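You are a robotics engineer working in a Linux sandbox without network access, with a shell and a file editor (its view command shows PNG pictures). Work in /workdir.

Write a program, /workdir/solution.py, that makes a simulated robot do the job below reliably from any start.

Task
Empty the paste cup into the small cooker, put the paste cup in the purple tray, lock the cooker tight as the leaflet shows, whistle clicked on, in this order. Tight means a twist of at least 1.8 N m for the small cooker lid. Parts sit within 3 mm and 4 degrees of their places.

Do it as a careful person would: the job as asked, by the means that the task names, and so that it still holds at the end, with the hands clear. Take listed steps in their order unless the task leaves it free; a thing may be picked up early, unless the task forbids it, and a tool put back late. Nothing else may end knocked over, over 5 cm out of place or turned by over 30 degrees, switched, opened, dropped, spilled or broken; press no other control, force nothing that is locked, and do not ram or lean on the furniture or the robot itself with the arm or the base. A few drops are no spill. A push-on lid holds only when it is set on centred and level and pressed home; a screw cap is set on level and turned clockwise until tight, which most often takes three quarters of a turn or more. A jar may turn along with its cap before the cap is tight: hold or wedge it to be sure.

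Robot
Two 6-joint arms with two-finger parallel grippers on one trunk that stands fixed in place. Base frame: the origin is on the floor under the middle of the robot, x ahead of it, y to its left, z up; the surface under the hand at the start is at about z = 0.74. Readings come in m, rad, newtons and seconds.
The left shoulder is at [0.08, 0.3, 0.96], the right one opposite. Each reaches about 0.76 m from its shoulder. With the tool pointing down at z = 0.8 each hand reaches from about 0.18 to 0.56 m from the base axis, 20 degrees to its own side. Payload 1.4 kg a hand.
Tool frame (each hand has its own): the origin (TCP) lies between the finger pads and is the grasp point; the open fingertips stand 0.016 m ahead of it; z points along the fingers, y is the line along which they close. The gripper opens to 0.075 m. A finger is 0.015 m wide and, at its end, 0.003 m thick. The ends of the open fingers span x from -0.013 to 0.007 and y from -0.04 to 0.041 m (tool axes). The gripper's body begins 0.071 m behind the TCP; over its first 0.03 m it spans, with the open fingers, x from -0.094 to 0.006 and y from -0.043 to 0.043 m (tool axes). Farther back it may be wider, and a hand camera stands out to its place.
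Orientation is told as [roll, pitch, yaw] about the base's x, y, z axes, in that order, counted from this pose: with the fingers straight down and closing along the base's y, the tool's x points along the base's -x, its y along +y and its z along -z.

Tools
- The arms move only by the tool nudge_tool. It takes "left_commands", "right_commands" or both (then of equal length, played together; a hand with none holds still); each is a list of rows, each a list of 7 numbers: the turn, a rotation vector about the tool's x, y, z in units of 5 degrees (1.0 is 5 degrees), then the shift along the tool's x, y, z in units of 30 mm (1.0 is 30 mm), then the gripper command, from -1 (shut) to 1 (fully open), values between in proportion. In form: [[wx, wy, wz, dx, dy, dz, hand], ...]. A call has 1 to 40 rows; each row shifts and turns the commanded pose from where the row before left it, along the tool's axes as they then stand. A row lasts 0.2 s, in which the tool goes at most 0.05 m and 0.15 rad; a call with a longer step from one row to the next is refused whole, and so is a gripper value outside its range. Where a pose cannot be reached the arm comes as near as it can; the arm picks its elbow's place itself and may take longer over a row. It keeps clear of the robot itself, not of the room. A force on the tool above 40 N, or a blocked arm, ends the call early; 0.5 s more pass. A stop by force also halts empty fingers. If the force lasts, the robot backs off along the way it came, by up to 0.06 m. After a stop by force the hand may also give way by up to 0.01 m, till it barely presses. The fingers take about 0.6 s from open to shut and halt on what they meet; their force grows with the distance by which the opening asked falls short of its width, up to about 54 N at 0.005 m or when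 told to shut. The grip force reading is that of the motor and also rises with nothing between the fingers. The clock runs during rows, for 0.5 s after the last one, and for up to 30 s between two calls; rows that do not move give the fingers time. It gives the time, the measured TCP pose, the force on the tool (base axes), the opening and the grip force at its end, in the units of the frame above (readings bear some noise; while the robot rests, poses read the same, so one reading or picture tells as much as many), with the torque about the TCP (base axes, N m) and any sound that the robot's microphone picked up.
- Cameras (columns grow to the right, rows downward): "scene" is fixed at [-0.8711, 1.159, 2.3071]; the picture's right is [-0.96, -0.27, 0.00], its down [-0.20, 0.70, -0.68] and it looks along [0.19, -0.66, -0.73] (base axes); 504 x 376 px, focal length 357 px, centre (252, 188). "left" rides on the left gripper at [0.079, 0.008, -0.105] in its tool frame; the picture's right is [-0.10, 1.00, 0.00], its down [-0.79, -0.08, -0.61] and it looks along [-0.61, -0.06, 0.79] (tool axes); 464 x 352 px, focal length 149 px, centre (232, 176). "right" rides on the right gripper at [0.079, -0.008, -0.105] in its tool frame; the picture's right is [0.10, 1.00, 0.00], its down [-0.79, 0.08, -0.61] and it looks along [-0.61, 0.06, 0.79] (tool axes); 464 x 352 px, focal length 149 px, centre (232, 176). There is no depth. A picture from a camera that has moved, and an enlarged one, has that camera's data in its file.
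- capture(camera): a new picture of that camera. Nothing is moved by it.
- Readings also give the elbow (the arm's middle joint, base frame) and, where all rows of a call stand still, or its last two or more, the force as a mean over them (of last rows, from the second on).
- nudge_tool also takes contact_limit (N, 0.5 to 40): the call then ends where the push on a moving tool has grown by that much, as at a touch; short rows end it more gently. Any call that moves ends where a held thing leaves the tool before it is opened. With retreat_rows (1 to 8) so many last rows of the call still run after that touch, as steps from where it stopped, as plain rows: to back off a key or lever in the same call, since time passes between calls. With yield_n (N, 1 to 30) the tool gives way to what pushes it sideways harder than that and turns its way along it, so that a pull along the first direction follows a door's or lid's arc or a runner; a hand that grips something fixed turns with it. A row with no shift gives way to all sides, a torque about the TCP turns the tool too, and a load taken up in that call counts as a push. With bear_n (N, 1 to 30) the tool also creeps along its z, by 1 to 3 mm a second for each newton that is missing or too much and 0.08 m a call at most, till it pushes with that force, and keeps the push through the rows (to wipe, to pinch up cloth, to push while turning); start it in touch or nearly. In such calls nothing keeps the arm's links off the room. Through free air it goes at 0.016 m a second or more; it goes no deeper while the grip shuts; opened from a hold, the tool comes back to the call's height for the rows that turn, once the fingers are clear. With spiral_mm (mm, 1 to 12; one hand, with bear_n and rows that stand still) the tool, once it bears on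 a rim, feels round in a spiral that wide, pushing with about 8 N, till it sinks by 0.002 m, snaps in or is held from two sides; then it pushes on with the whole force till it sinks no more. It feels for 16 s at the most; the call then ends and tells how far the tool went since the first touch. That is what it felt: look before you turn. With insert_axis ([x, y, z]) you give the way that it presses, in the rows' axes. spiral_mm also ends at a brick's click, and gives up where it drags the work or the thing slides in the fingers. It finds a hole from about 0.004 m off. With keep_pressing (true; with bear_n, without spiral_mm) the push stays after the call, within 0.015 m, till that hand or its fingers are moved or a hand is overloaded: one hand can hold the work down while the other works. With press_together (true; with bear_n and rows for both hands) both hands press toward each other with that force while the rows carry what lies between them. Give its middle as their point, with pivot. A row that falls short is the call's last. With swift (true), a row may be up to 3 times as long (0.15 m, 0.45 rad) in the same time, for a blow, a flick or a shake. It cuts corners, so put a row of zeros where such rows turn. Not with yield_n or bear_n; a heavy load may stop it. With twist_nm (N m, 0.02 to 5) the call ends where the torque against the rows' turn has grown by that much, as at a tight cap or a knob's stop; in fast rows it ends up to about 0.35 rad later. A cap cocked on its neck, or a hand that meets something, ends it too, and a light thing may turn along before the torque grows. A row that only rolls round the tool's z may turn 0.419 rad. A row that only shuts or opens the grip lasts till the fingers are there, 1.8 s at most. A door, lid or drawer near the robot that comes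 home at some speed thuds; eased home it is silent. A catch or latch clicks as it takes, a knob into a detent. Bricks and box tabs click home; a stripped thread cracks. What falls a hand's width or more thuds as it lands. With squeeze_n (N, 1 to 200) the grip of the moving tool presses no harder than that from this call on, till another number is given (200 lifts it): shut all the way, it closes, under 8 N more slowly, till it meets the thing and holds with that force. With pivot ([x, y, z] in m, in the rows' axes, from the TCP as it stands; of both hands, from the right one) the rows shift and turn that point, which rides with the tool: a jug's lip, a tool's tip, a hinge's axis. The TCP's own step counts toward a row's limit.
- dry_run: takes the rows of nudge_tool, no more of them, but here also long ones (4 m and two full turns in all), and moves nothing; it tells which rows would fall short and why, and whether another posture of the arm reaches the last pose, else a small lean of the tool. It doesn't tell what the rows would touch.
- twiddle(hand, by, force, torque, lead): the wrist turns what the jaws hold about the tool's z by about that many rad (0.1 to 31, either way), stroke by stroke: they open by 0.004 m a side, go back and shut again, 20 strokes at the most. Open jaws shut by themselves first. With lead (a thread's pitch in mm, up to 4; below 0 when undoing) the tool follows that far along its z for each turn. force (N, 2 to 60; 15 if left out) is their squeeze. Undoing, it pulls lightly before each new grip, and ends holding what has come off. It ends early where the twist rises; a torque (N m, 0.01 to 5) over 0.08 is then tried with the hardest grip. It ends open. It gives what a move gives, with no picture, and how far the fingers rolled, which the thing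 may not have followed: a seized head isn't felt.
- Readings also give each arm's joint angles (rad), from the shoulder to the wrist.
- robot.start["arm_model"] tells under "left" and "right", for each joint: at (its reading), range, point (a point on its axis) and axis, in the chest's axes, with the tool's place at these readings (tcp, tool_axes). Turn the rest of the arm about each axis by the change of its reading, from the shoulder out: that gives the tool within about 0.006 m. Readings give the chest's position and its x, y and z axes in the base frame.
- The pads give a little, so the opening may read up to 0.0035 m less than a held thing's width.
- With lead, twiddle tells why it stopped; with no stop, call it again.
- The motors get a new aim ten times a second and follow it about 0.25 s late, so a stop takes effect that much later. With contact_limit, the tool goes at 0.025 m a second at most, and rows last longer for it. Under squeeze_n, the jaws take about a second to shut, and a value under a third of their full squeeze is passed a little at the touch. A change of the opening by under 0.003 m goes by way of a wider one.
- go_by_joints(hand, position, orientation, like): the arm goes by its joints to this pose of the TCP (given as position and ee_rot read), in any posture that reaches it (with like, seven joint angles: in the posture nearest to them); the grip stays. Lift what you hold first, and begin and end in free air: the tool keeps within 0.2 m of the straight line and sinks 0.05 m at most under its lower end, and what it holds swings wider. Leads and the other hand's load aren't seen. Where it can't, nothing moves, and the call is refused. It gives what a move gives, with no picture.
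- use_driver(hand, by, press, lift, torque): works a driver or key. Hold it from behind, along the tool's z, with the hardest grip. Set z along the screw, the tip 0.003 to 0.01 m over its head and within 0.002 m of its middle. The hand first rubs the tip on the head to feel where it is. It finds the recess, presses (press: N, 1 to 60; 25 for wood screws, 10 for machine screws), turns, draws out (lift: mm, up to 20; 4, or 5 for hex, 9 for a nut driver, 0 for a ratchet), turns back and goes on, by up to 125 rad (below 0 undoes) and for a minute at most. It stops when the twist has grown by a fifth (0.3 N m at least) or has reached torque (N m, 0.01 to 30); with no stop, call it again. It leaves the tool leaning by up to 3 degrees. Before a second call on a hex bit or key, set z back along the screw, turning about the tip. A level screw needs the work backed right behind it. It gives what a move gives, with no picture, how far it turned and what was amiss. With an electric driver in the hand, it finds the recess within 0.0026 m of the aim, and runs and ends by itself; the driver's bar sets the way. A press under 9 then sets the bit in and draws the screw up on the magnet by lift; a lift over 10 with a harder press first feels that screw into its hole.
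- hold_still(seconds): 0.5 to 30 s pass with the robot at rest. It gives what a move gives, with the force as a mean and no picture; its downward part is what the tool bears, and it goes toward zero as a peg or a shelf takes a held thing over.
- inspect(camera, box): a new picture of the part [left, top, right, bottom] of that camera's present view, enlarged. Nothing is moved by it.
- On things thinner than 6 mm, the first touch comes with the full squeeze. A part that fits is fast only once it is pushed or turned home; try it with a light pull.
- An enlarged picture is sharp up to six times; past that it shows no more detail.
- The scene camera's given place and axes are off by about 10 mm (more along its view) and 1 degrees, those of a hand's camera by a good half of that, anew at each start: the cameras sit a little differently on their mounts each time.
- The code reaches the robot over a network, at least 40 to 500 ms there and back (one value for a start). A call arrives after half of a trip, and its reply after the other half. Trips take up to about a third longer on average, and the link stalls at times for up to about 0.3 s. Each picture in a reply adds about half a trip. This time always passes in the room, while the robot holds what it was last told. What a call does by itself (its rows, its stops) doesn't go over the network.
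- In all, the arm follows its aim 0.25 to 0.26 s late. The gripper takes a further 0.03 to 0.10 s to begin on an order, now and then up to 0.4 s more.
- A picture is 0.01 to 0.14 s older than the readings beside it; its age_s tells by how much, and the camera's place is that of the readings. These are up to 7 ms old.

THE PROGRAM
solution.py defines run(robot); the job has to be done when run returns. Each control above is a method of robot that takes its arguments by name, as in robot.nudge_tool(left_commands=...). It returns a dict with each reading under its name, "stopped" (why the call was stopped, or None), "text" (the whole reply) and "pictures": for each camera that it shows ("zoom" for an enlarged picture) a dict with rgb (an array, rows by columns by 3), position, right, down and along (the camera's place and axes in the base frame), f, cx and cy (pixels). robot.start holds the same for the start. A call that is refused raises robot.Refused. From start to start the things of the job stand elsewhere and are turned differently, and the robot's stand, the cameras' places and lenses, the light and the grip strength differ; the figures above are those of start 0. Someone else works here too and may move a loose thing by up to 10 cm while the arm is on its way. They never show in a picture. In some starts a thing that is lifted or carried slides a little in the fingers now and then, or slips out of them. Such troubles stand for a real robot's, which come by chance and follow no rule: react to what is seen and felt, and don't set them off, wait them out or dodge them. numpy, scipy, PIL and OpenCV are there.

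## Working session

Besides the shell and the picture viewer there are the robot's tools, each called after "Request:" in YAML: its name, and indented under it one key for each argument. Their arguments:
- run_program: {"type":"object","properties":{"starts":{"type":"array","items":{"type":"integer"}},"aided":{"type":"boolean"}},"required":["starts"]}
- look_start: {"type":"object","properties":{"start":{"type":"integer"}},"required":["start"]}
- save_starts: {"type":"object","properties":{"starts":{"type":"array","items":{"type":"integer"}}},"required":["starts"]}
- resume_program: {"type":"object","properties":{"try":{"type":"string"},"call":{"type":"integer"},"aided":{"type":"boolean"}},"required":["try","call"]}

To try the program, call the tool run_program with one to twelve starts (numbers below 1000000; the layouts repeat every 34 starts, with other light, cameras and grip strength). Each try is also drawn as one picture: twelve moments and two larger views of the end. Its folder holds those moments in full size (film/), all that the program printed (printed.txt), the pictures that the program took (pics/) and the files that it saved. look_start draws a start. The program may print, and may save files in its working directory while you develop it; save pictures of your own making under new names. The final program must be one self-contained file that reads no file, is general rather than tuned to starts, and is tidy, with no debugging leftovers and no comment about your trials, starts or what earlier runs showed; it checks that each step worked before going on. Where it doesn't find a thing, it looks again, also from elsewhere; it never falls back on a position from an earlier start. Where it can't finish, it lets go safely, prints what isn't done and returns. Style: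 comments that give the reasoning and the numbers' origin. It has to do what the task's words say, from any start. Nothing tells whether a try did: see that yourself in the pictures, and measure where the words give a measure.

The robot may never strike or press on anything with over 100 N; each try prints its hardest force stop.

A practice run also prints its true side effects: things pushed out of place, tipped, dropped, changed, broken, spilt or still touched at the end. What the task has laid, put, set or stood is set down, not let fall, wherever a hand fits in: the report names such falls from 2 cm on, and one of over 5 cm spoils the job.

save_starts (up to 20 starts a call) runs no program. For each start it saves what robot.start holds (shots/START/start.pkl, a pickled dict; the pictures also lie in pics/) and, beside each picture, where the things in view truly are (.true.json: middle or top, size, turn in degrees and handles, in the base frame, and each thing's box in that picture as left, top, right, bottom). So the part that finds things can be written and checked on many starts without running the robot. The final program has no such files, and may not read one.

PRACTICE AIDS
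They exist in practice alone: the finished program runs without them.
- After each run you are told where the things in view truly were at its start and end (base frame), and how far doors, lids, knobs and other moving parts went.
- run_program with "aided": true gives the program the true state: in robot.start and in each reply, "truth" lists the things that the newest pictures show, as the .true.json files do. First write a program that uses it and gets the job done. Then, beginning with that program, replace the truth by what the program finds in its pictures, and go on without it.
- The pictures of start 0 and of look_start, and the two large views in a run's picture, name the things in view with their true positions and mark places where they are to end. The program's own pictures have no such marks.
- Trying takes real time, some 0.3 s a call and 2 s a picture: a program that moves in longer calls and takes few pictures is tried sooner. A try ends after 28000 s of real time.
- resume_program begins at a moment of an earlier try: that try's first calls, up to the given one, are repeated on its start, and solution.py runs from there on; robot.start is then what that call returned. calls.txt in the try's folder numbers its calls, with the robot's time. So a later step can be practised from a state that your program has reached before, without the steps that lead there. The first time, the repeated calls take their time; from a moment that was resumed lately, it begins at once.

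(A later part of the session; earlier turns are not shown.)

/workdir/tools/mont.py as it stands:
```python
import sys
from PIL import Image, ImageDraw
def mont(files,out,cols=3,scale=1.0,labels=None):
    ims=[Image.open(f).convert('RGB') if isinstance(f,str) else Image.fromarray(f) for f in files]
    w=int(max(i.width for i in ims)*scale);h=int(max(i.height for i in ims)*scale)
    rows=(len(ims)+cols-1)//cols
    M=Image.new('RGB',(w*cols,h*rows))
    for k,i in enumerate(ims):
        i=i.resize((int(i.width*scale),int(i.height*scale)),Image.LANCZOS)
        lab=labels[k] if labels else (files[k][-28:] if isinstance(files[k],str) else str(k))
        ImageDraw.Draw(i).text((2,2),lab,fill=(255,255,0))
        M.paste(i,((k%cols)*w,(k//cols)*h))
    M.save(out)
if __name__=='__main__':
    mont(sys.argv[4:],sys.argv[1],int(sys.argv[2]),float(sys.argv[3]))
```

View /workdir/tmp/m.png

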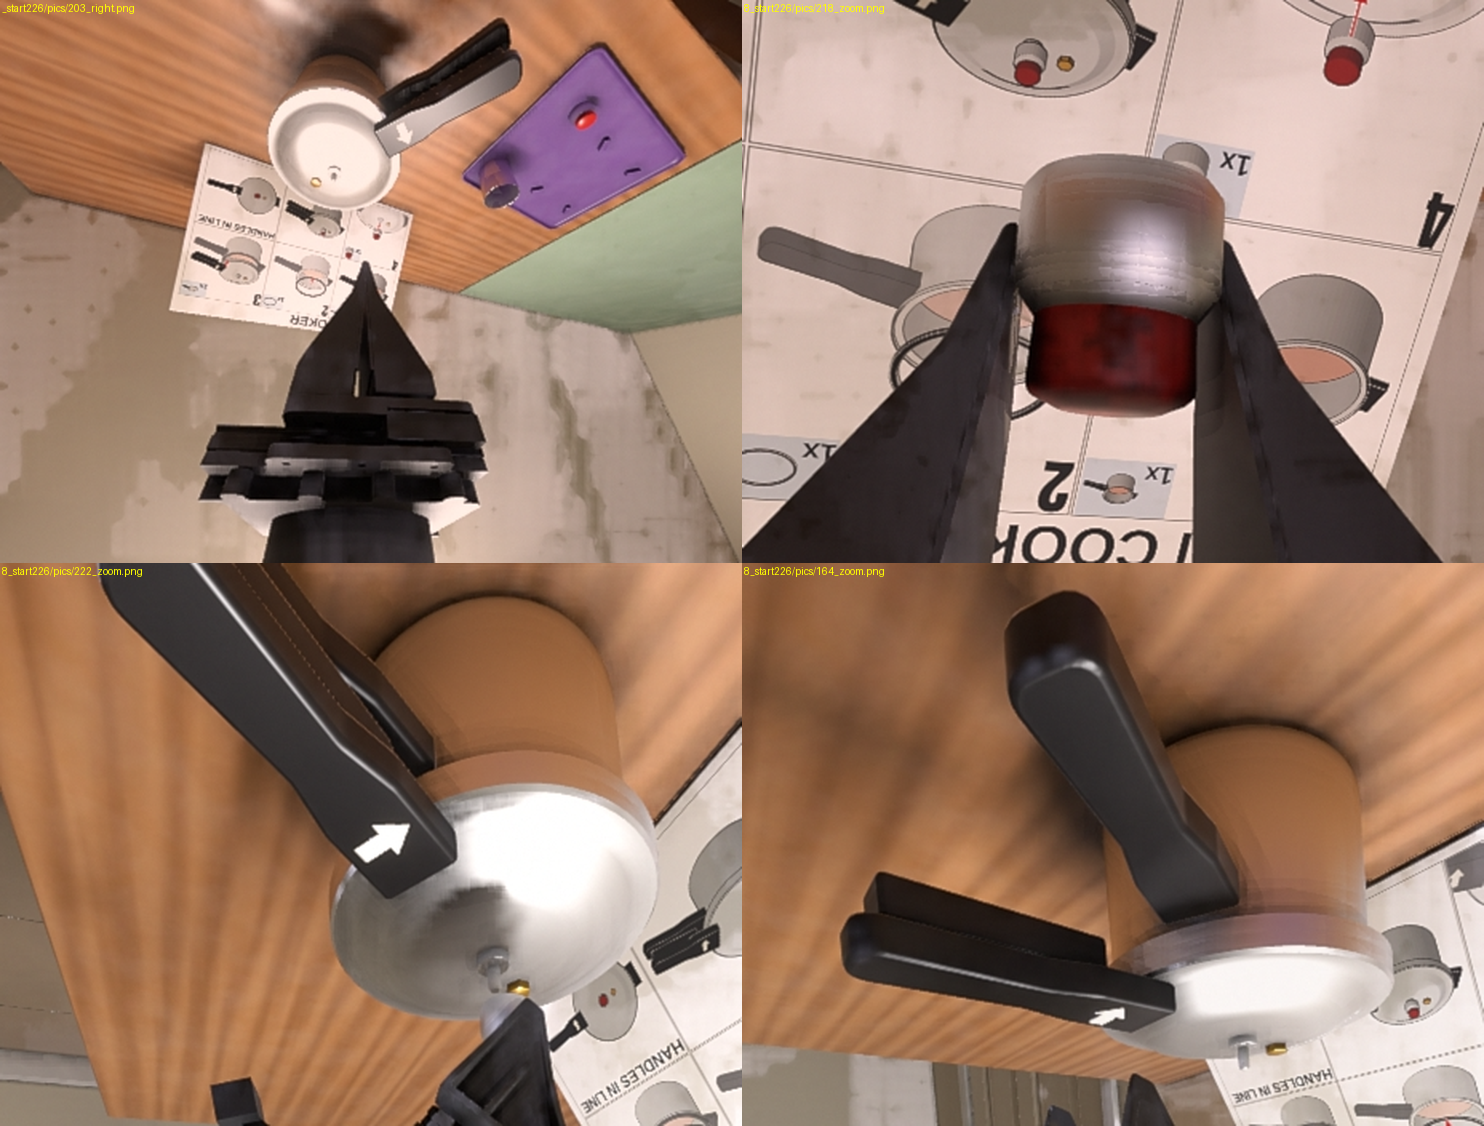

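Request:
run_program:
  starts: [238,239,240,241,242,243,244,245,246,247,248,251]

```text
start 238: the program ran to its end; ended at 334 s after 176 calls; force stops 0; side effects: none; picture: runs/049_start238/film.png
truly, at the start (base frame, m): paste cup middle [0.437, -0.315, 0.776], turned -90.0 degrees; small cooker middle [0.509, -0.157, 0.794], turned 150.0 degrees; kanji tray top [0.491, 0.119, 0.744], turned -93.0 degrees; gasket middle [0.546, 0.115, 0.757], turned -93.0 degrees; small cooker lid middle [0.468, -0.527, 0.765], turned -145.0 degrees; red-topped whistle middle [0.41, 0.184, 0.759], turned 87.0 degrees; purple tray middle [0.491, 0.119, 0.747], turned -93.0 degrees; leaflet middle [0.787, -0.185, 0.873], turned -90.0 degrees
truly, at the end (base frame, m): paste cup middle [0.381, 0.064, 0.78], turned -46.0 degrees; small cooker middle [0.507, -0.159, 0.794], turned 135.0 degrees; kanji tray top [0.491, 0.119, 0.744], turned -93.0 degrees; small cooker lid middle [0.5, -0.155, 0.862], turned 137.0 degrees; red-topped whistle middle [0.545, -0.198, 0.889], turned 76.0 degrees
The lid is locked; the twist read 3.3 N m.
The whistle has clicked on.
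All steps are done.

start 239: the program ran to its end; ended at 457 s after 213 calls; force stops 0; side effects: none; picture: runs/049_start239/film.png
truly, at the start (base frame, m): paste cup middle [0.46, -0.208, 0.776], turned -113.0 degrees; small cooker middle [0.488, -0.067, 0.794], turned 1.0 degrees; kanji tray top [0.471, 0.299, 0.744], turned 178.0 degrees; gasket middle [0.469, 0.244, 0.757], turned 178.0 degrees; small cooker lid middle [0.519, -0.365, 0.765], turned -178.0 degrees; red-topped whistle middle [0.533, 0.382, 0.759], turned -2.0 degrees; purple tray middle [0.471, 0.299, 0.747], turned 178.0 degrees; leaflet middle [0.787, -0.085, 0.873], turned -90.0 degrees
truly, at the end (base frame, m): paste cup middle [0.407, 0.408, 0.78], turned -95.0 degrees; small cooker middle [0.49, -0.066, 0.794], turned -4.0 degrees; kanji tray top [0.471, 0.299, 0.744], turned 178.0 degrees; small cooker lid middle [0.497, -0.066, 0.862], turned -4.0 degrees; purple tray middle [0.471, 0.299, 0.747], turned 178.0 degrees
The lid is locked; the twist read 2.6 N m.
The whistle has clicked on.
All steps are done.

start 240: the program ran to its end; ended at 409 s after 239 calls; force stops 0; side effects: none; picture: runs/049_start240/film.png
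truly, at the start (base frame, m): paste cup middle [0.444, -0.33, 0.776], turned -97.0 degrees; small cooker middle [0.509, -0.157, 0.794], turned 150.0 degrees; kanji tray top [0.479, 0.125, 0.744], turned 89.0 degrees; gasket middle [0.424, 0.126, 0.757], turned 89.0 degrees; small cooker lid middle [0.52, -0.529, 0.765], turned -172.0 degrees; red-topped whistle middle [0.563, 0.064, 0.759], turned -91.0 degrees; purple tray middle [0.479, 0.125, 0.747], turned 89.0 degrees; leaflet middle [0.787, -0.185, 0.873], turned -90.0 degrees
truly, at the end (base frame, m): paste cup middle [0.555, 0.183, 0.78], turned -49.0 degrees; small cooker middle [0.509, -0.157, 0.794], turned 139.0 degrees; kanji tray top [0.479, 0.125, 0.744], turned 89.0 degrees; small cooker lid middle [0.502, -0.154, 0.862], turned 141.0 degrees; red-topped whistle middle [0.551, -0.194, 0.889], turned -130.0 degrees
Trouble: stopped in row 10 (right hand): the held thing left the tool; the commanded pose is now the measured one.
The lid is locked; the twist read 3.1 N m.
The whistle has clicked on.
All steps are done.

start 241: the program ran to its end; ended at 549 s after 250 calls; force stops 0; side effects: none; picture: runs/049_start241/film.png
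truly, at the start (base frame, m): paste cup middle [0.408, -0.316, 0.776], turned -90.0 degrees; small cooker middle [0.45, -0.155, 0.794], turned 152.0 degrees; kanji tray top [0.503, 0.22, 0.744], turned -176.0 degrees; gasket middle [0.507, 0.165, 0.757], turned -176.0 degrees; small cooker lid middle [0.434, -0.514, 0.765], turned -26.0 degrees; red-topped whistle middle [0.557, 0.308, 0.759], turned 4.0 degrees; purple tray middle [0.503, 0.22, 0.747], turned -176.0 degrees; leaflet middle [0.737, -0.185, 0.873], turned -90.0 degrees
truly, at the end (base frame, m): paste cup middle [0.437, 0.316, 0.78], turned -42.0 degrees; small cooker middle [0.447, -0.156, 0.794], turned 136.0 degrees; kanji tray top [0.503, 0.219, 0.744], turned -176.0 degrees; small cooker lid middle [0.44, -0.152, 0.862], turned 138.0 degrees; red-topped whistle middle [0.486, -0.195, 0.889], turned -125.0 degrees
Trouble: the cup is not where it was.
The lid is locked; the twist read 3.3 N m.
The whistle has clicked on.
All steps are done.

start 242: the program ran to its end; ended at 350 s after 200 calls; force stops 0; side effects: none; picture: runs/049_start242/film.png
truly, at the start (base frame, m): paste cup middle [0.378, -0.295, 0.776], turned -91.0 degrees; small cooker middle [0.459, -0.107, 0.794], turned 150.0 degrees; kanji tray top [0.444, 0.246, 0.744], turned -171.0 degrees; gasket middle [0.453, 0.192, 0.757], turned -171.0 degrees; small cooker lid middle [0.454, -0.471, 0.765], turned 176.0 degrees; red-topped whistle middle [0.49, 0.34, 0.759], turned 9.0 degrees; purple tray middle [0.444, 0.246, 0.747], turned -171.0 degrees; leaflet middle [0.737, -0.135, 0.873], turned -90.0 degrees
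truly, at the end (base frame, m): paste cup middle [0.371, 0.308, 0.78], turned -1.0 degrees; small cooker middle [0.457, -0.108, 0.794], turned 144.0 degrees; kanji tray top [0.444, 0.246, 0.744], turned -171.0 degrees; small cooker lid middle [0.45, -0.105, 0.862], turned 146.0 degrees; purple tray middle [0.444, 0.246, 0.747], turned -171.0 degrees
Trouble: the cup has slid in the fingers.
The lid is locked; the twist read 3.2 N m.
The whistle has clicked on.
All steps are done.

start 243: the program ran to its end; ended at 406 s after 225 calls; force stops 0; side effects: none; picture: runs/049_start243/film.png
truly, at the start (base frame, m): paste cup middle [0.458, -0.315, 0.776], turned -94.0 degrees; small cooker middle [0.464, -0.131, 0.794], turned 179.0 degrees; kanji tray top [0.533, 0.192, 0.744], turned -173.0 degrees; gasket middle [0.54, 0.138, 0.757], turned -173.0 degrees; small cooker lid middle [0.482, -0.557, 0.765], turned 127.0 degrees; red-topped whistle middle [0.582, 0.284, 0.759], turned 7.0 degrees; purple tray middle [0.533, 0.192, 0.747], turned -173.0 degrees; leaflet middle [0.788, -0.211, 0.873], turned -88.0 degrees
truly, at the end (base frame, m): paste cup middle [0.461, 0.257, 0.78], turned -37.0 degrees; small cooker middle [0.463, -0.134, 0.794], turned 168.0 degrees; kanji tray top [0.533, 0.192, 0.744], turned -173.0 degrees; small cooker lid middle [0.455, -0.133, 0.862], turned 168.0 degrees; red-topped whistle middle [0.517, -0.145, 0.889], turned 6.0 degrees
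Trouble: the gasket has strayed on the way down.
Trouble: the gasket does not lie in its seat.
Trouble: the grasp has missed the gasket.
The lid is locked; the twist read 3.2 N m.
The whistle has clicked on.
All steps are done.

start 244: the program ran to its end; ended at 339 s after 191 calls; force stops 0; side effects: none; picture: runs/049_start244/film.png
truly, at the start (base frame, m): paste cup middle [0.361, -0.23, 0.776], turned -79.0 degrees; small cooker middle [0.409, -0.057, 0.794], turned 150.0 degrees; kanji tray top [0.46, 0.363, 0.744], turned 99.0 degrees; gasket middle [0.405, 0.354, 0.757], turned 99.0 degrees; small cooker lid middle [0.456, -0.487, 0.765], turned -8.0 degrees; red-topped whistle middle [0.553, 0.317, 0.759], turned -81.0 degrees; purple tray middle [0.46, 0.363, 0.747], turned 99.0 degrees; leaflet middle [0.687, -0.085, 0.873], turned -90.0 degrees
truly, at the end (base frame, m): paste cup middle [0.56, 0.437, 0.78], turned 6.0 degrees; small cooker middle [0.407, -0.058, 0.794], turned 145.0 degrees; kanji tray top [0.46, 0.363, 0.744], turned 99.0 degrees; small cooker lid middle [0.399, -0.055, 0.862], turned 147.0 degrees; purple tray middle [0.46, 0.363, 0.747], turned 99.0 degrees
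The lid is locked; the twist read 3.4 N m.
The whistle has clicked on.
All steps are done.

start 245: the program ran to its end; ended at 298 s after 165 calls; force stops 0; side effects: none; picture: runs/049_start245/film.png
truly, at the start (base frame, m): paste cup middle [0.443, -0.171, 0.776], turned -85.0 degrees; small cooker middle [0.503, -0.011, 0.794], turned 153.0 degrees; gasket middle [0.483, 0.397, 0.757], turned 101.0 degrees; small cooker lid middle [0.501, -0.331, 0.765], turned 176.0 degrees; red-topped whistle middle [0.632, 0.365, 0.759], turned -79.0 degrees; purple tray middle [0.537, 0.408, 0.747], turned 101.0 degrees
truly, at the end (base frame, m): paste cup middle [0.633, 0.491, 0.78], turned -4.0 degrees; small cooker middle [0.503, -0.013, 0.794], turned 139.0 degrees; kanji tray top [0.537, 0.408, 0.744], turned 101.0 degrees; small cooker lid middle [0.496, -0.009, 0.862], turned 141.0 degrees; purple tray middle [0.537, 0.408, 0.747], turned 101.0 degrees
The lid is locked; the twist read 3.4 N m.
The whistle has clicked on.
All steps are done.

start 246: the program ran to its end; ended at 341 s after 181 calls; force stops 0; side effects: none; picture: runs/049_start246/film.png
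truly, at the start (base frame, m): paste cup middle [0.419, -0.271, 0.776], turned 165.0 degrees; small cooker middle [0.405, -0.082, 0.794], turned -169.0 degrees; kanji tray top [0.43, 0.248, 0.744], turned -157.0 degrees; gasket middle [0.451, 0.198, 0.757], turned -157.0 degrees; small cooker lid middle [0.441, -0.5, 0.765], turned 33.0 degrees; red-topped whistle middle [0.453, 0.35, 0.759], turned 23.0 degrees; purple tray middle [0.43, 0.248, 0.747], turned -157.0 degrees; leaflet middle [0.723, -0.112, 0.873], turned -88.0 degrees
truly, at the end (base frame, m): paste cup middle [0.325, 0.318, 0.78], turned -124.0 degrees; small cooker middle [0.403, -0.085, 0.794], turned 179.0 degrees; kanji tray top [0.43, 0.248, 0.744], turned -157.0 degrees; small cooker lid middle [0.396, -0.085, 0.862], turned 180.0 degrees; purple tray middle [0.43, 0.248, 0.747], turned -157.0 degrees
The lid is locked; the twist read 3.6 N m.
The whistle has clicked on.
All steps are done.

start 247: the program ran to its end; ended at 381 s after 209 calls; force stops 0; side effects: none; picture: runs/049_start247/film.png
truly, at the start (base frame, m): paste cup middle [0.437, -0.315, 0.776], turned -90.0 degrees; small cooker middle [0.509, -0.157, 0.794], turned 150.0 degrees; kanji tray top [0.565, 0.213, 0.744], turned -109.0 degrees; gasket middle [0.617, 0.195, 0.757], turned -109.0 degrees; small cooker lid middle [0.515, -0.448, 0.765], turned 180.0 degrees; red-topped whistle middle [0.503, 0.297, 0.759], turned 71.0 degrees; purple tray middle [0.565, 0.213, 0.747], turned -109.0 degrees; leaflet middle [0.787, -0.185, 0.873], turned -90.0 degrees
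truly, at the end (base frame, m): paste cup middle [0.441, 0.19, 0.78], turned -39.0 degrees; small cooker middle [0.508, -0.159, 0.794], turned 133.0 degrees; kanji tray top [0.565, 0.213, 0.744], turned -109.0 degrees; small cooker lid middle [0.502, -0.155, 0.862], turned 135.0 degrees; red-topped whistle middle [0.546, -0.199, 0.889], turned 100.0 degrees
The lid is locked; the twist read 3.2 N m.
The whistle has clicked on.
All steps are done.

start 248: the program ran to its end; ended at 359 s after 183 calls; force stops 0; side effects: none; picture: runs/049_start248/film.png
truly, at the start (base frame, m): paste cup middle [0.395, -0.183, 0.776], turned -85.0 degrees; small cooker middle [0.459, -0.007, 0.794], turned 150.0 degrees; kanji tray top [0.452, 0.349, 0.744], turned -171.0 degrees; gasket middle [0.461, 0.295, 0.757], turned -171.0 degrees; small cooker lid middle [0.527, -0.431, 0.765], turned 18.0 degrees; red-topped whistle middle [0.498, 0.442, 0.759], turned 9.0 degrees; purple tray middle [0.452, 0.349, 0.747], turned -171.0 degrees; leaflet middle [0.737, -0.035, 0.873], turned -90.0 degrees
truly, at the end (base frame, m): paste cup middle [0.382, 0.445, 0.78], turned -11.0 degrees; small cooker middle [0.459, -0.009, 0.794], turned 137.0 degrees; kanji tray top [0.452, 0.349, 0.744], turned -171.0 degrees; small cooker lid middle [0.453, -0.004, 0.862], turned 138.0 degrees; purple tray middle [0.452, 0.349, 0.747], turned -171.0 degrees
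The lid is locked; the twist read 3.3 N m.
The whistle has clicked on.
All steps are done.

start 251: the program ran to its end; ended at 456 s after 236 calls; force stops 0; side effects: none; picture: runs/049_start251/film.png
truly, at the start (base frame, m): paste cup middle [0.437, -0.265, 0.776], turned -90.0 degrees; small cooker middle [0.509, -0.107, 0.794], turned 150.0 degrees; kanji tray top [0.542, 0.276, 0.744], turned 102.0 degrees; gasket middle [0.488, 0.265, 0.757], turned 102.0 degrees; small cooker lid middle [0.505, -0.479, 0.765], turned -84.0 degrees; red-topped whistle middle [0.638, 0.235, 0.759], turned -78.0 degrees; purple tray middle [0.542, 0.276, 0.747], turned 102.0 degrees; leaflet middle [0.787, -0.135, 0.873], turned -90.0 degrees
truly, at the end (base frame, m): paste cup middle [0.603, 0.286, 0.78], turned 2.0 degrees; small cooker middle [0.507, -0.109, 0.794], turned 137.0 degrees; kanji tray top [0.542, 0.276, 0.744], turned 102.0 degrees; small cooker lid middle [0.5, -0.105, 0.862], turned 138.0 degrees; red-topped whistle middle [0.547, -0.147, 0.889], turned -66.0 degrees
Trouble: stopped in row 10 (left hand): the arm was blocked; the commanded pose is now the measured one.
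The lid is locked; the twist read 3.6 N m.
The whistle has clicked on.
All steps are done.
```

```bash
cd /workdir; F=""; for n in 239 242 244 245 246 248; do F="$F $(ls runs/049_start$n/pics/*.png | tail -3 | head -1)"; done; python3 tools/mont.py tmp/m.png 3 1.1 $F; F=""; for d in runs/049_start* runs/048_start2{2,3}*; do [ $d = runs/048_start236 ] || F="$F $(ls $d/pics/*.png | tail -1)"; done; python3 tools/mont.py tmp/m2.png 6 0.55 $F
for d in 049_start240 048_start232 049_start251; do echo $d; awk '{printf "%s:%d%s ", $1,$2,substr($4,1,1)}' runs/$d/calls.txt | cut -c1-2300; echo; ls runs/$d/pics/*.png | xargs -n1 basename | tr '\n' ' ' | sed 's/.png//g; s/_zoom/z/g; s/_left/L/g; s/_right/R/g'; echo; done
```

```text
049_start240
1:0i 2:0i 3:2n 4:2c 5:4c 6:6n 7:7c 8:11n 9:12c 10:14n 11:14i 12:17n 13:18n 14:19n 15:22n 16:22i 17:28n 18:32n 19:35n 20:35i 21:35c 22:44n 23:49n 24:54n 25:59n 26:63n 27:71n 28:71i 29:76n 30:81n 31:85n 32:85c 33:85i 34:85i 35:87n 36:90n 37:91n 38:93n 39:95n 40:101n 41:103n 42:103c 43:104i 44:104i 45:108n 46:113n 47:113c 48:117n 49:117i 50:118n 51:119n 52:120n 53:121n 54:122n 55:123n 56:126n 57:126i 58:136n 59:141n 60:141c 61:141i 62:142i 63:145n 64:146n 65:148n 66:149n 67:152n 68:157n 69:159n 70:159c 71:163n 72:163i 73:165n 74:166n 75:167n 76:168n 77:169n 78:170n 79:173n 80:173i 81:180n 82:185n 83:185c 84:186i 85:188n 86:189n 87:190n 88:191n 89:192n 90:192i 91:193i 92:194n 93:195n 94:195i 95:195i 96:196n 97:196i 98:197i 99:198n 100:199n 101:200n 102:200i 103:200i 104:202n 105:203n 106:205n 107:205i 108:209n 109:209c 110:211n 111:211i 112:214n 113:215n 114:216n 115:217n 116:218n 117:219n 118:222n 119:224n 120:229n 121:232n 122:233n 123:235n 124:235c 125:239n 126:239c 127:244n 128:245c 129:247n 130:247c 131:252n 132:252c 133:255n 134:255c 135:258n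 136:258i 137:260n 138:261n 139:264n 140:269n 141:274n 142:274c 143:274i 144:277n 145:277n 146:278n 147:279i 148:281n 149:281i 150:283n 151:283i 152:287n 153:288n 154:290n 155:290i 156:294n 157:297n 158:300n 159:301n 160:302n 161:303n 162:304n 163:306n 164:306d 165:307n 166:307d 167:308n 168:308d 169:309n 170:309d 171:310n 172:310d 173:311n 174:311d 175:312n 176:312d 177:313n 178:313d 179:314n 180:314d 181:315n 182:315d 183:316n 184:316d 185:317n 186:318d 187:318n 188:319d 189:320n 190:320d 191:321n 192:323n 193:325n 194:328n 195:331n 196:331c 197:337n 198:340n 199:340c 200:343n 201:343i 202:345n 203:346n 204:347n 205:348n 206:349n 207:350n 208:353n 209:353i 210:358n 211:362n 212:362c 213:362i 214:365n 215:366n 216:367n 217:368n 218:369n 219:369i 220:369i 221:370n 222:371n 223:372n 224:372i 225:372i 226:375n 227:376n 228:378n 229:379n 230:381n 231:383n 232:387n 233:391n 234:391c 235:397n 236:397c 237:398i 238:403n 239:408n 

000L 000R 000_scene 001z 002z 004R 005L 008R 011R 013z 020z 026z 027L 038z 043L 044z 045z 056L 057z 058z 062R 065z 074z 078L 079z 080z 090R 092z 101z 105L 106z 113z 114z 117z 118z 120z 121z 125z 126z 131z 133R 136z 150R 153R 155R 157R 159R 162R 164z 171L 172z 176z 178z 180z 185z 228R 232R 234z 242z 246L 247z 253z 254z 258z 259z 269R 271L 272z 
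048_start232
1:0i 2:0i 3:3n 4:3c 5:5c 6:8n 7:9c 8:14n 9:14c 10:18n 11:18i 12:21n 13:22n 14:24n 15:28n 16:28i 17:33n 18:36n 19:39n 20:40i 21:40c 22:49n 23:52n 24:57n 25:60n 26:64n 27:72n 28:72i 29:76n 30:81n 31:85n 32:86c 33:86i 34:87i 35:89n 36:91n 37:93n 38:95n 39:97n 40:103n 41:106n 42:106c 43:107i 44:108i 45:112n 46:117n 47:118c 48:121n 49:122i 50:124n 51:125n 52:127n 53:128n 54:129n 55:131n 56:133n 57:134i 58:139n 59:144n 60:144c 61:145i 62:147n 63:149n 64:149i 65:149i 66:151n 67:152n 68:152i 69:153i 70:156n 71:157n 72:159n 73:160i 74:164n 75:164c 76:167n 77:167i 78:170n 79:171n 80:174n 81:177n 82:182n 83:184n 84:186n 85:188n 86:189c 87:194n 88:195c 89:197n 90:198c 91:201n 92:201c 93:204n 94:205c 95:208n 96:208c 97:211n 98:212i 99:214n 100:216n 101:219n 102:222n 103:225n 104:226n 105:229n 106:230n 107:233n 108:233c 109:239n 110:239c 111:242n 112:242c 113:245n 114:245c 115:248n 116:249c 117:252n 118:252c 119:255n 120:255i 121:258n 122:259n 123:260n 124:262n 125:265n 126:270n 127:275n 128:275c 129:276i 130:278n 131:279n 132:281n 133:282n 134:283n 135:283i 136:286n 137:286i 138:289n 139:289i 140:293n 141:294n 142:297n 143:297i 144:301n 145:305n 146:308n 147:309n 148:311n 149:312n 150:313n 151:315n 152:316d 153:317n 154:317d 155:318n 156:319d 157:320n 158:320d 159:321n 160:322d 161:323n 162:323d 163:324n 164:325d 165:326n 166:326d 167:328n 168:328d 169:329n 170:329d 171:331n 172:333n 173:336n 174:338n 175:342n 176:342c 177:349n 178:353n 179:353c 180:356n 181:357i 182:359n 183:360n 184:361n 185:362n 186:364n 187:365n 188:368n 189:368i 190:374n 191:379n 192:379c 193:380i 194:382n 195:383n 196:385n 197:385i 198:386i 199:388n 200:390n 201:392n 202:394n 203:395n 204:398n 205:402n 206:402c 207:407n 208:408c 209:409i 210:413n 211:418n 

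000L 000R 000_scene 001z 002z 004R 005L 008R 011R 013z 020z 026z 027L 038z 043L 044z 046z 057L 058z 059z 063R 066z 076z 080L 081z 084z 085z 089z 090z 094z 097R 099z 110R 113R 115R 117R 120R 122R 124z 136R 138R 141R 143R 145R 147R 150z 159L 160z 166z 169z 171z 175z 211R 214R 217z 225z 229L 230z 234z 235z 244R 246L 247z 
049_start251
1:0i 2:0i 3:3n 4:3c 5:4c 6:8n 7:9c 8:12n 9:12c 10:16n 11:17c 12:21n 13:21c 14:24n 15:24c 16:28n 17:28c 18:31n 19:31c 20:34n 21:35c 22:40n 23:44n 24:44c 25:47n 26:47i 27:49n 28:51n 29:54n 30:65n 31:66n 32:68n 33:68c 34:77n 35:81n 36:84n 37:84i 38:85c 39:94n 40:95n 41:100n 42:103n 43:108n 44:114n 45:114i 46:121n 47:125n 48:125c 49:126i 50:126i 51:129n 52:131n 53:133n 54:134n 55:136n 56:139n 57:139c 58:140i 59:141i 60:144n 61:145c 62:148n 63:149i 64:151n 65:152n 66:155n 67:155i 68:161n 69:166n 70:170n 71:170c 72:171i 73:173n 74:175n 75:176n 76:177n 77:177i 78:178i 79:179n 80:180i 81:180i 82:183n 83:184n 84:186n 85:186i 86:192n 87:192c 88:195n 89:195i 90:198n 91:199n 92:200n 93:203n 94:207n 95:211n 96:211c 97:211i 98:214n 99:216n 100:218n 101:220n 102:222n 103:229n 104:233n 105:233c 106:237n 107:237c 108:240n 109:241i 110:243n 111:244n 112:246n 113:249n 114:254n 115:259n 116:259c 117:259i 118:262n 119:263n 120:264n 121:265i 122:267n 123:267i 124:270n 125:270i 126:274n 127:275n 128:277n 129:277i 130:282n 131:285n 132:288n 133:290n 134:291n 135:292n 136:293n 137:295n 138:296d 139:297n 140:297d 141:298n 142:298d 143:300n 144:300d 145:301n 146:301d 147:302n 148:303d 149:304n 150:304d 151:305n 152:306d 153:307n 154:307d 155:308n 156:309d 157:310n 158:310d 159:311n 160:312d 161:313n 162:313d 163:314n 164:315d 165:316n 166:316d 167:317n 168:317d 169:319n 170:321n 171:323n 172:326n 173:329n 174:329c 175:337n 176:338c 177:340n 178:340i 179:342n 180:344n 181:345n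 182:346n 183:349n 184:349i 185:357n 186:359n 187:359c 188:360i 189:360i 190:363n 191:365n 192:367n 193:368n 194:370n 195:374n 196:375c 197:375i 198:380n 199:382n 200:382c 201:385n 202:385i 203:388n 204:389n 205:390n 206:393n 207:394i 208:400n 209:405n 210:405c 211:406i 212:409n 213:410n 214:411n 215:412n 216:413n 217:414i 218:414i 219:416n 220:416i 221:416i 222:419n 223:421n 224:422n 225:424n 226:426n 227:427n 228:430n 229:434n 230:439n 231:439c 232:444n 233:444c 234:445i 235:450n 236:455n 

000L 000R 000_scene 001z 002z 004R 005L 008R 010L 013R 015L 018R 020L 023R 025L 029L 032z 041R 047z 048R 059z 063R 064z 065z 074L 075z 076z 079L 081z 086z 092R 093z 098z 099z 102z 103z 107z 110R 112z 120L 121z 131R 133R 135z 144L 145z 149z 151z 153z 158z 206R 208L 211z 217z 221R 222z 223z 230L 231z 235R 237z 242z 246L 247z 253z 254z 256z 257z 268R 270L 271z 
```

View /workdir/tmp/m.png

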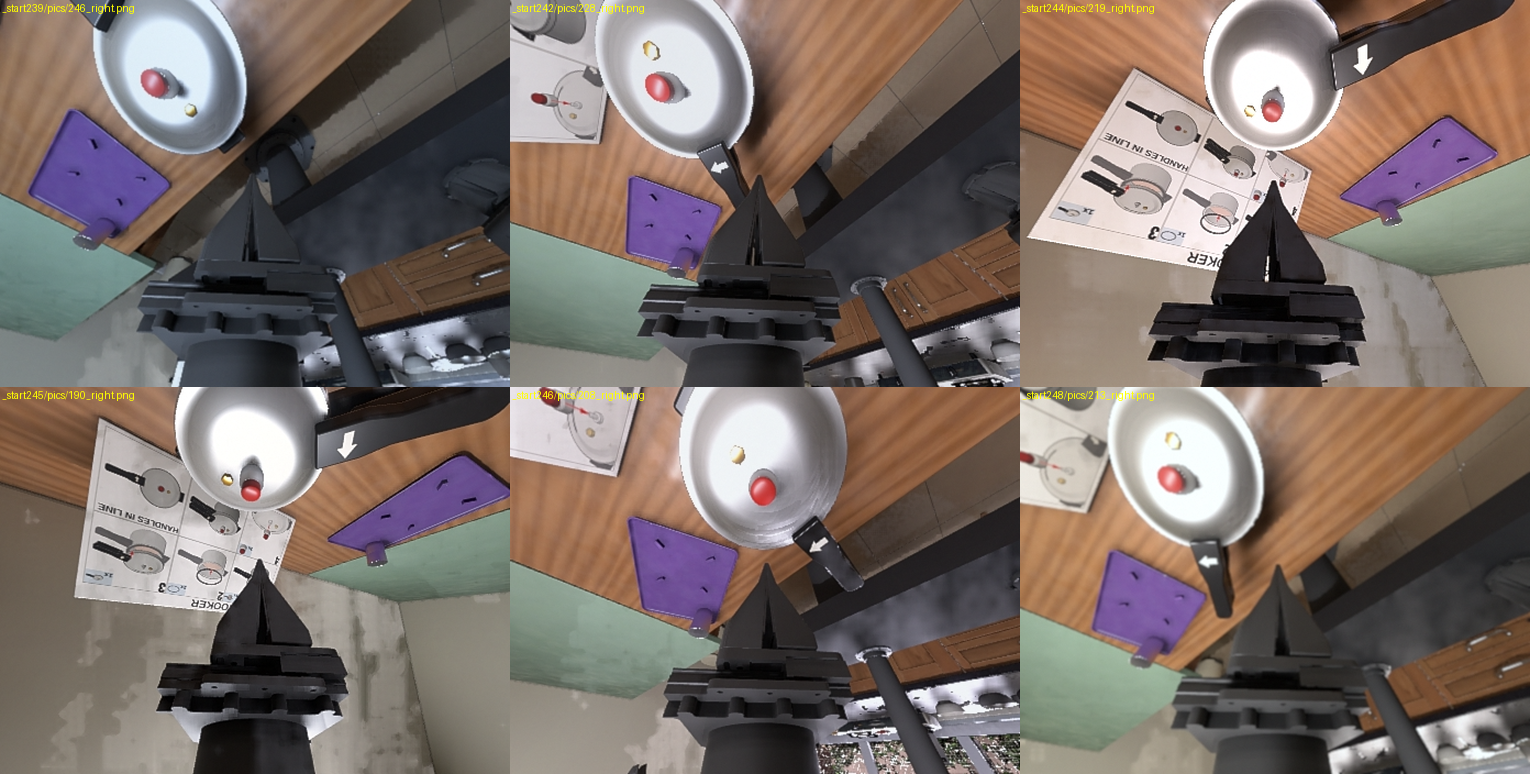

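View /workdir/tmp/m2.png

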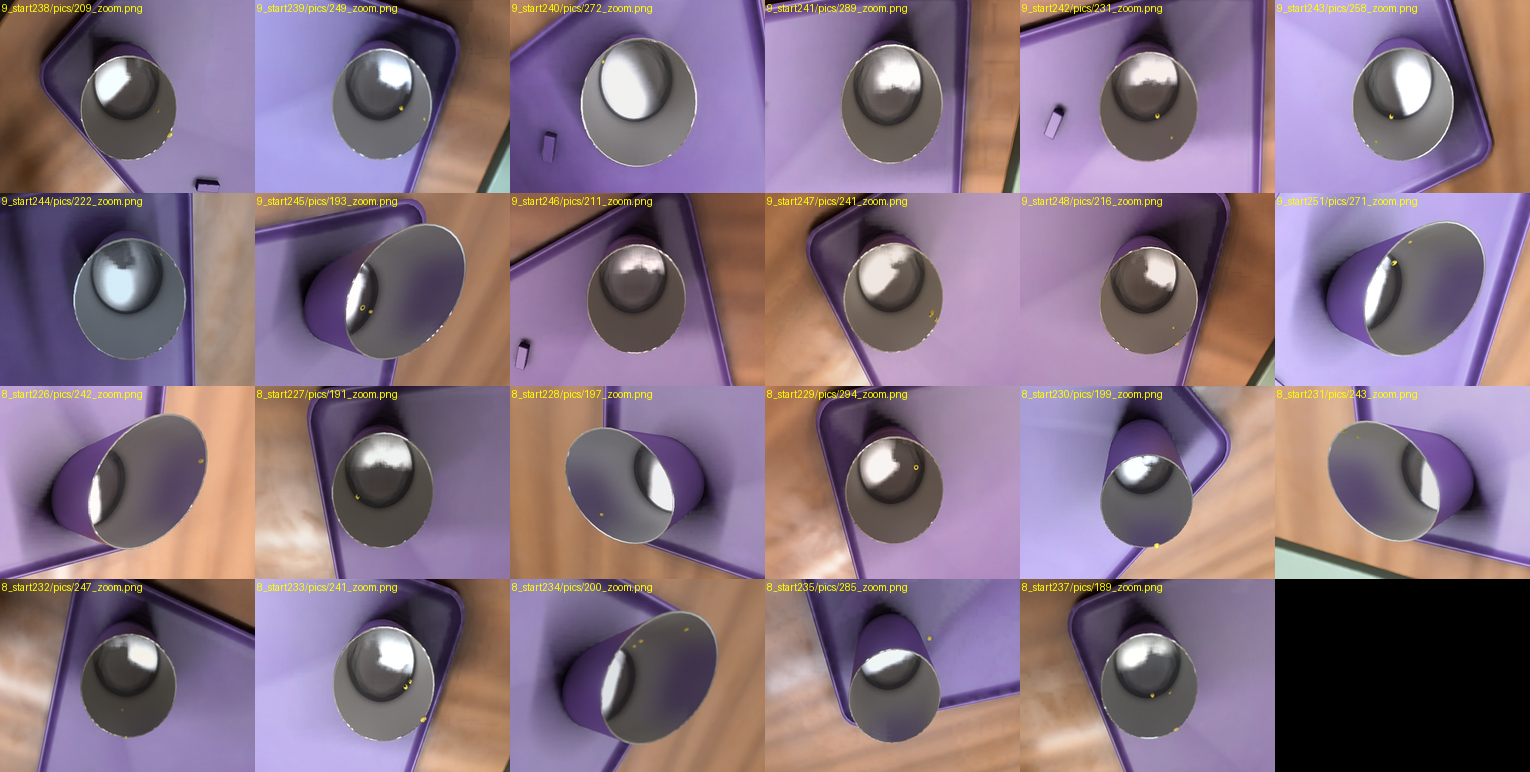

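```bash
cd /workdir && python3 tools/mont.py tmp/m.png 4 0.8 runs/049_start240/pics/136_zoom.png runs/048_start232/pics/099_zoom.png runs/048_start232/pics/124_zoom.png runs/049_start251/pics/032_zoom.png; cmp solution.py runs/049_start251/solution.py && cmp solution.py runs/048_start226/solution.py && echo same; grep -n -i "DEV\b\|open(\|truth\|pickle\|\.save\|imwrite\|trial\|start [0-9]\|debug\|TODO" solution.py; grep -n "^import\|^from\|print(" solution.py; awk 'length>120' solution.py | wc -l
```

```text
same
2:import contextlib
3:import itertools
5:import cv2
6:import numpy as np
7:from scipy.linalg import null_space
8:from scipy.spatial.distance import cdist
9:from scipy.spatial.transform import Rotation
2243:        print("The lid is locked; the twist read %.1f N m." % self.twist)
2261:                    print("The whistle has clicked on.")
2304:                print("Trouble: %s." % trouble)
2325:    print("Not done: %s." % "; ".join(undone) if undone else "All steps are done.")
0
```

View /workdir/tmp/m.png

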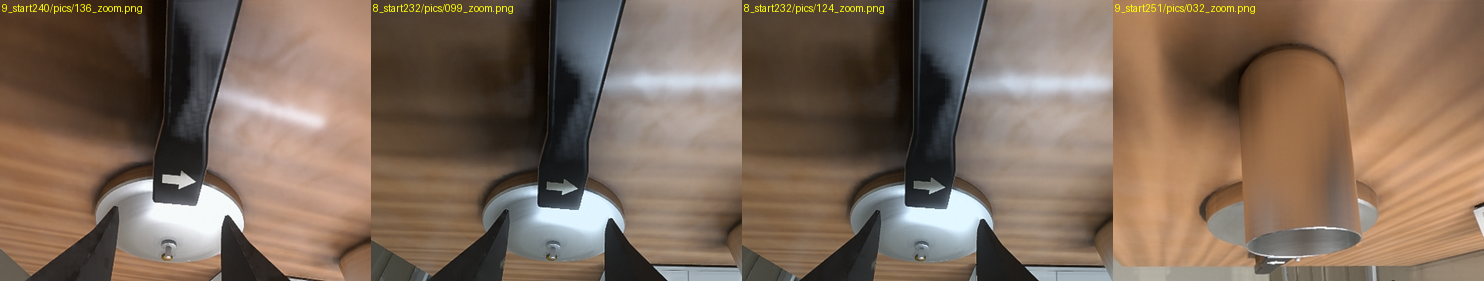

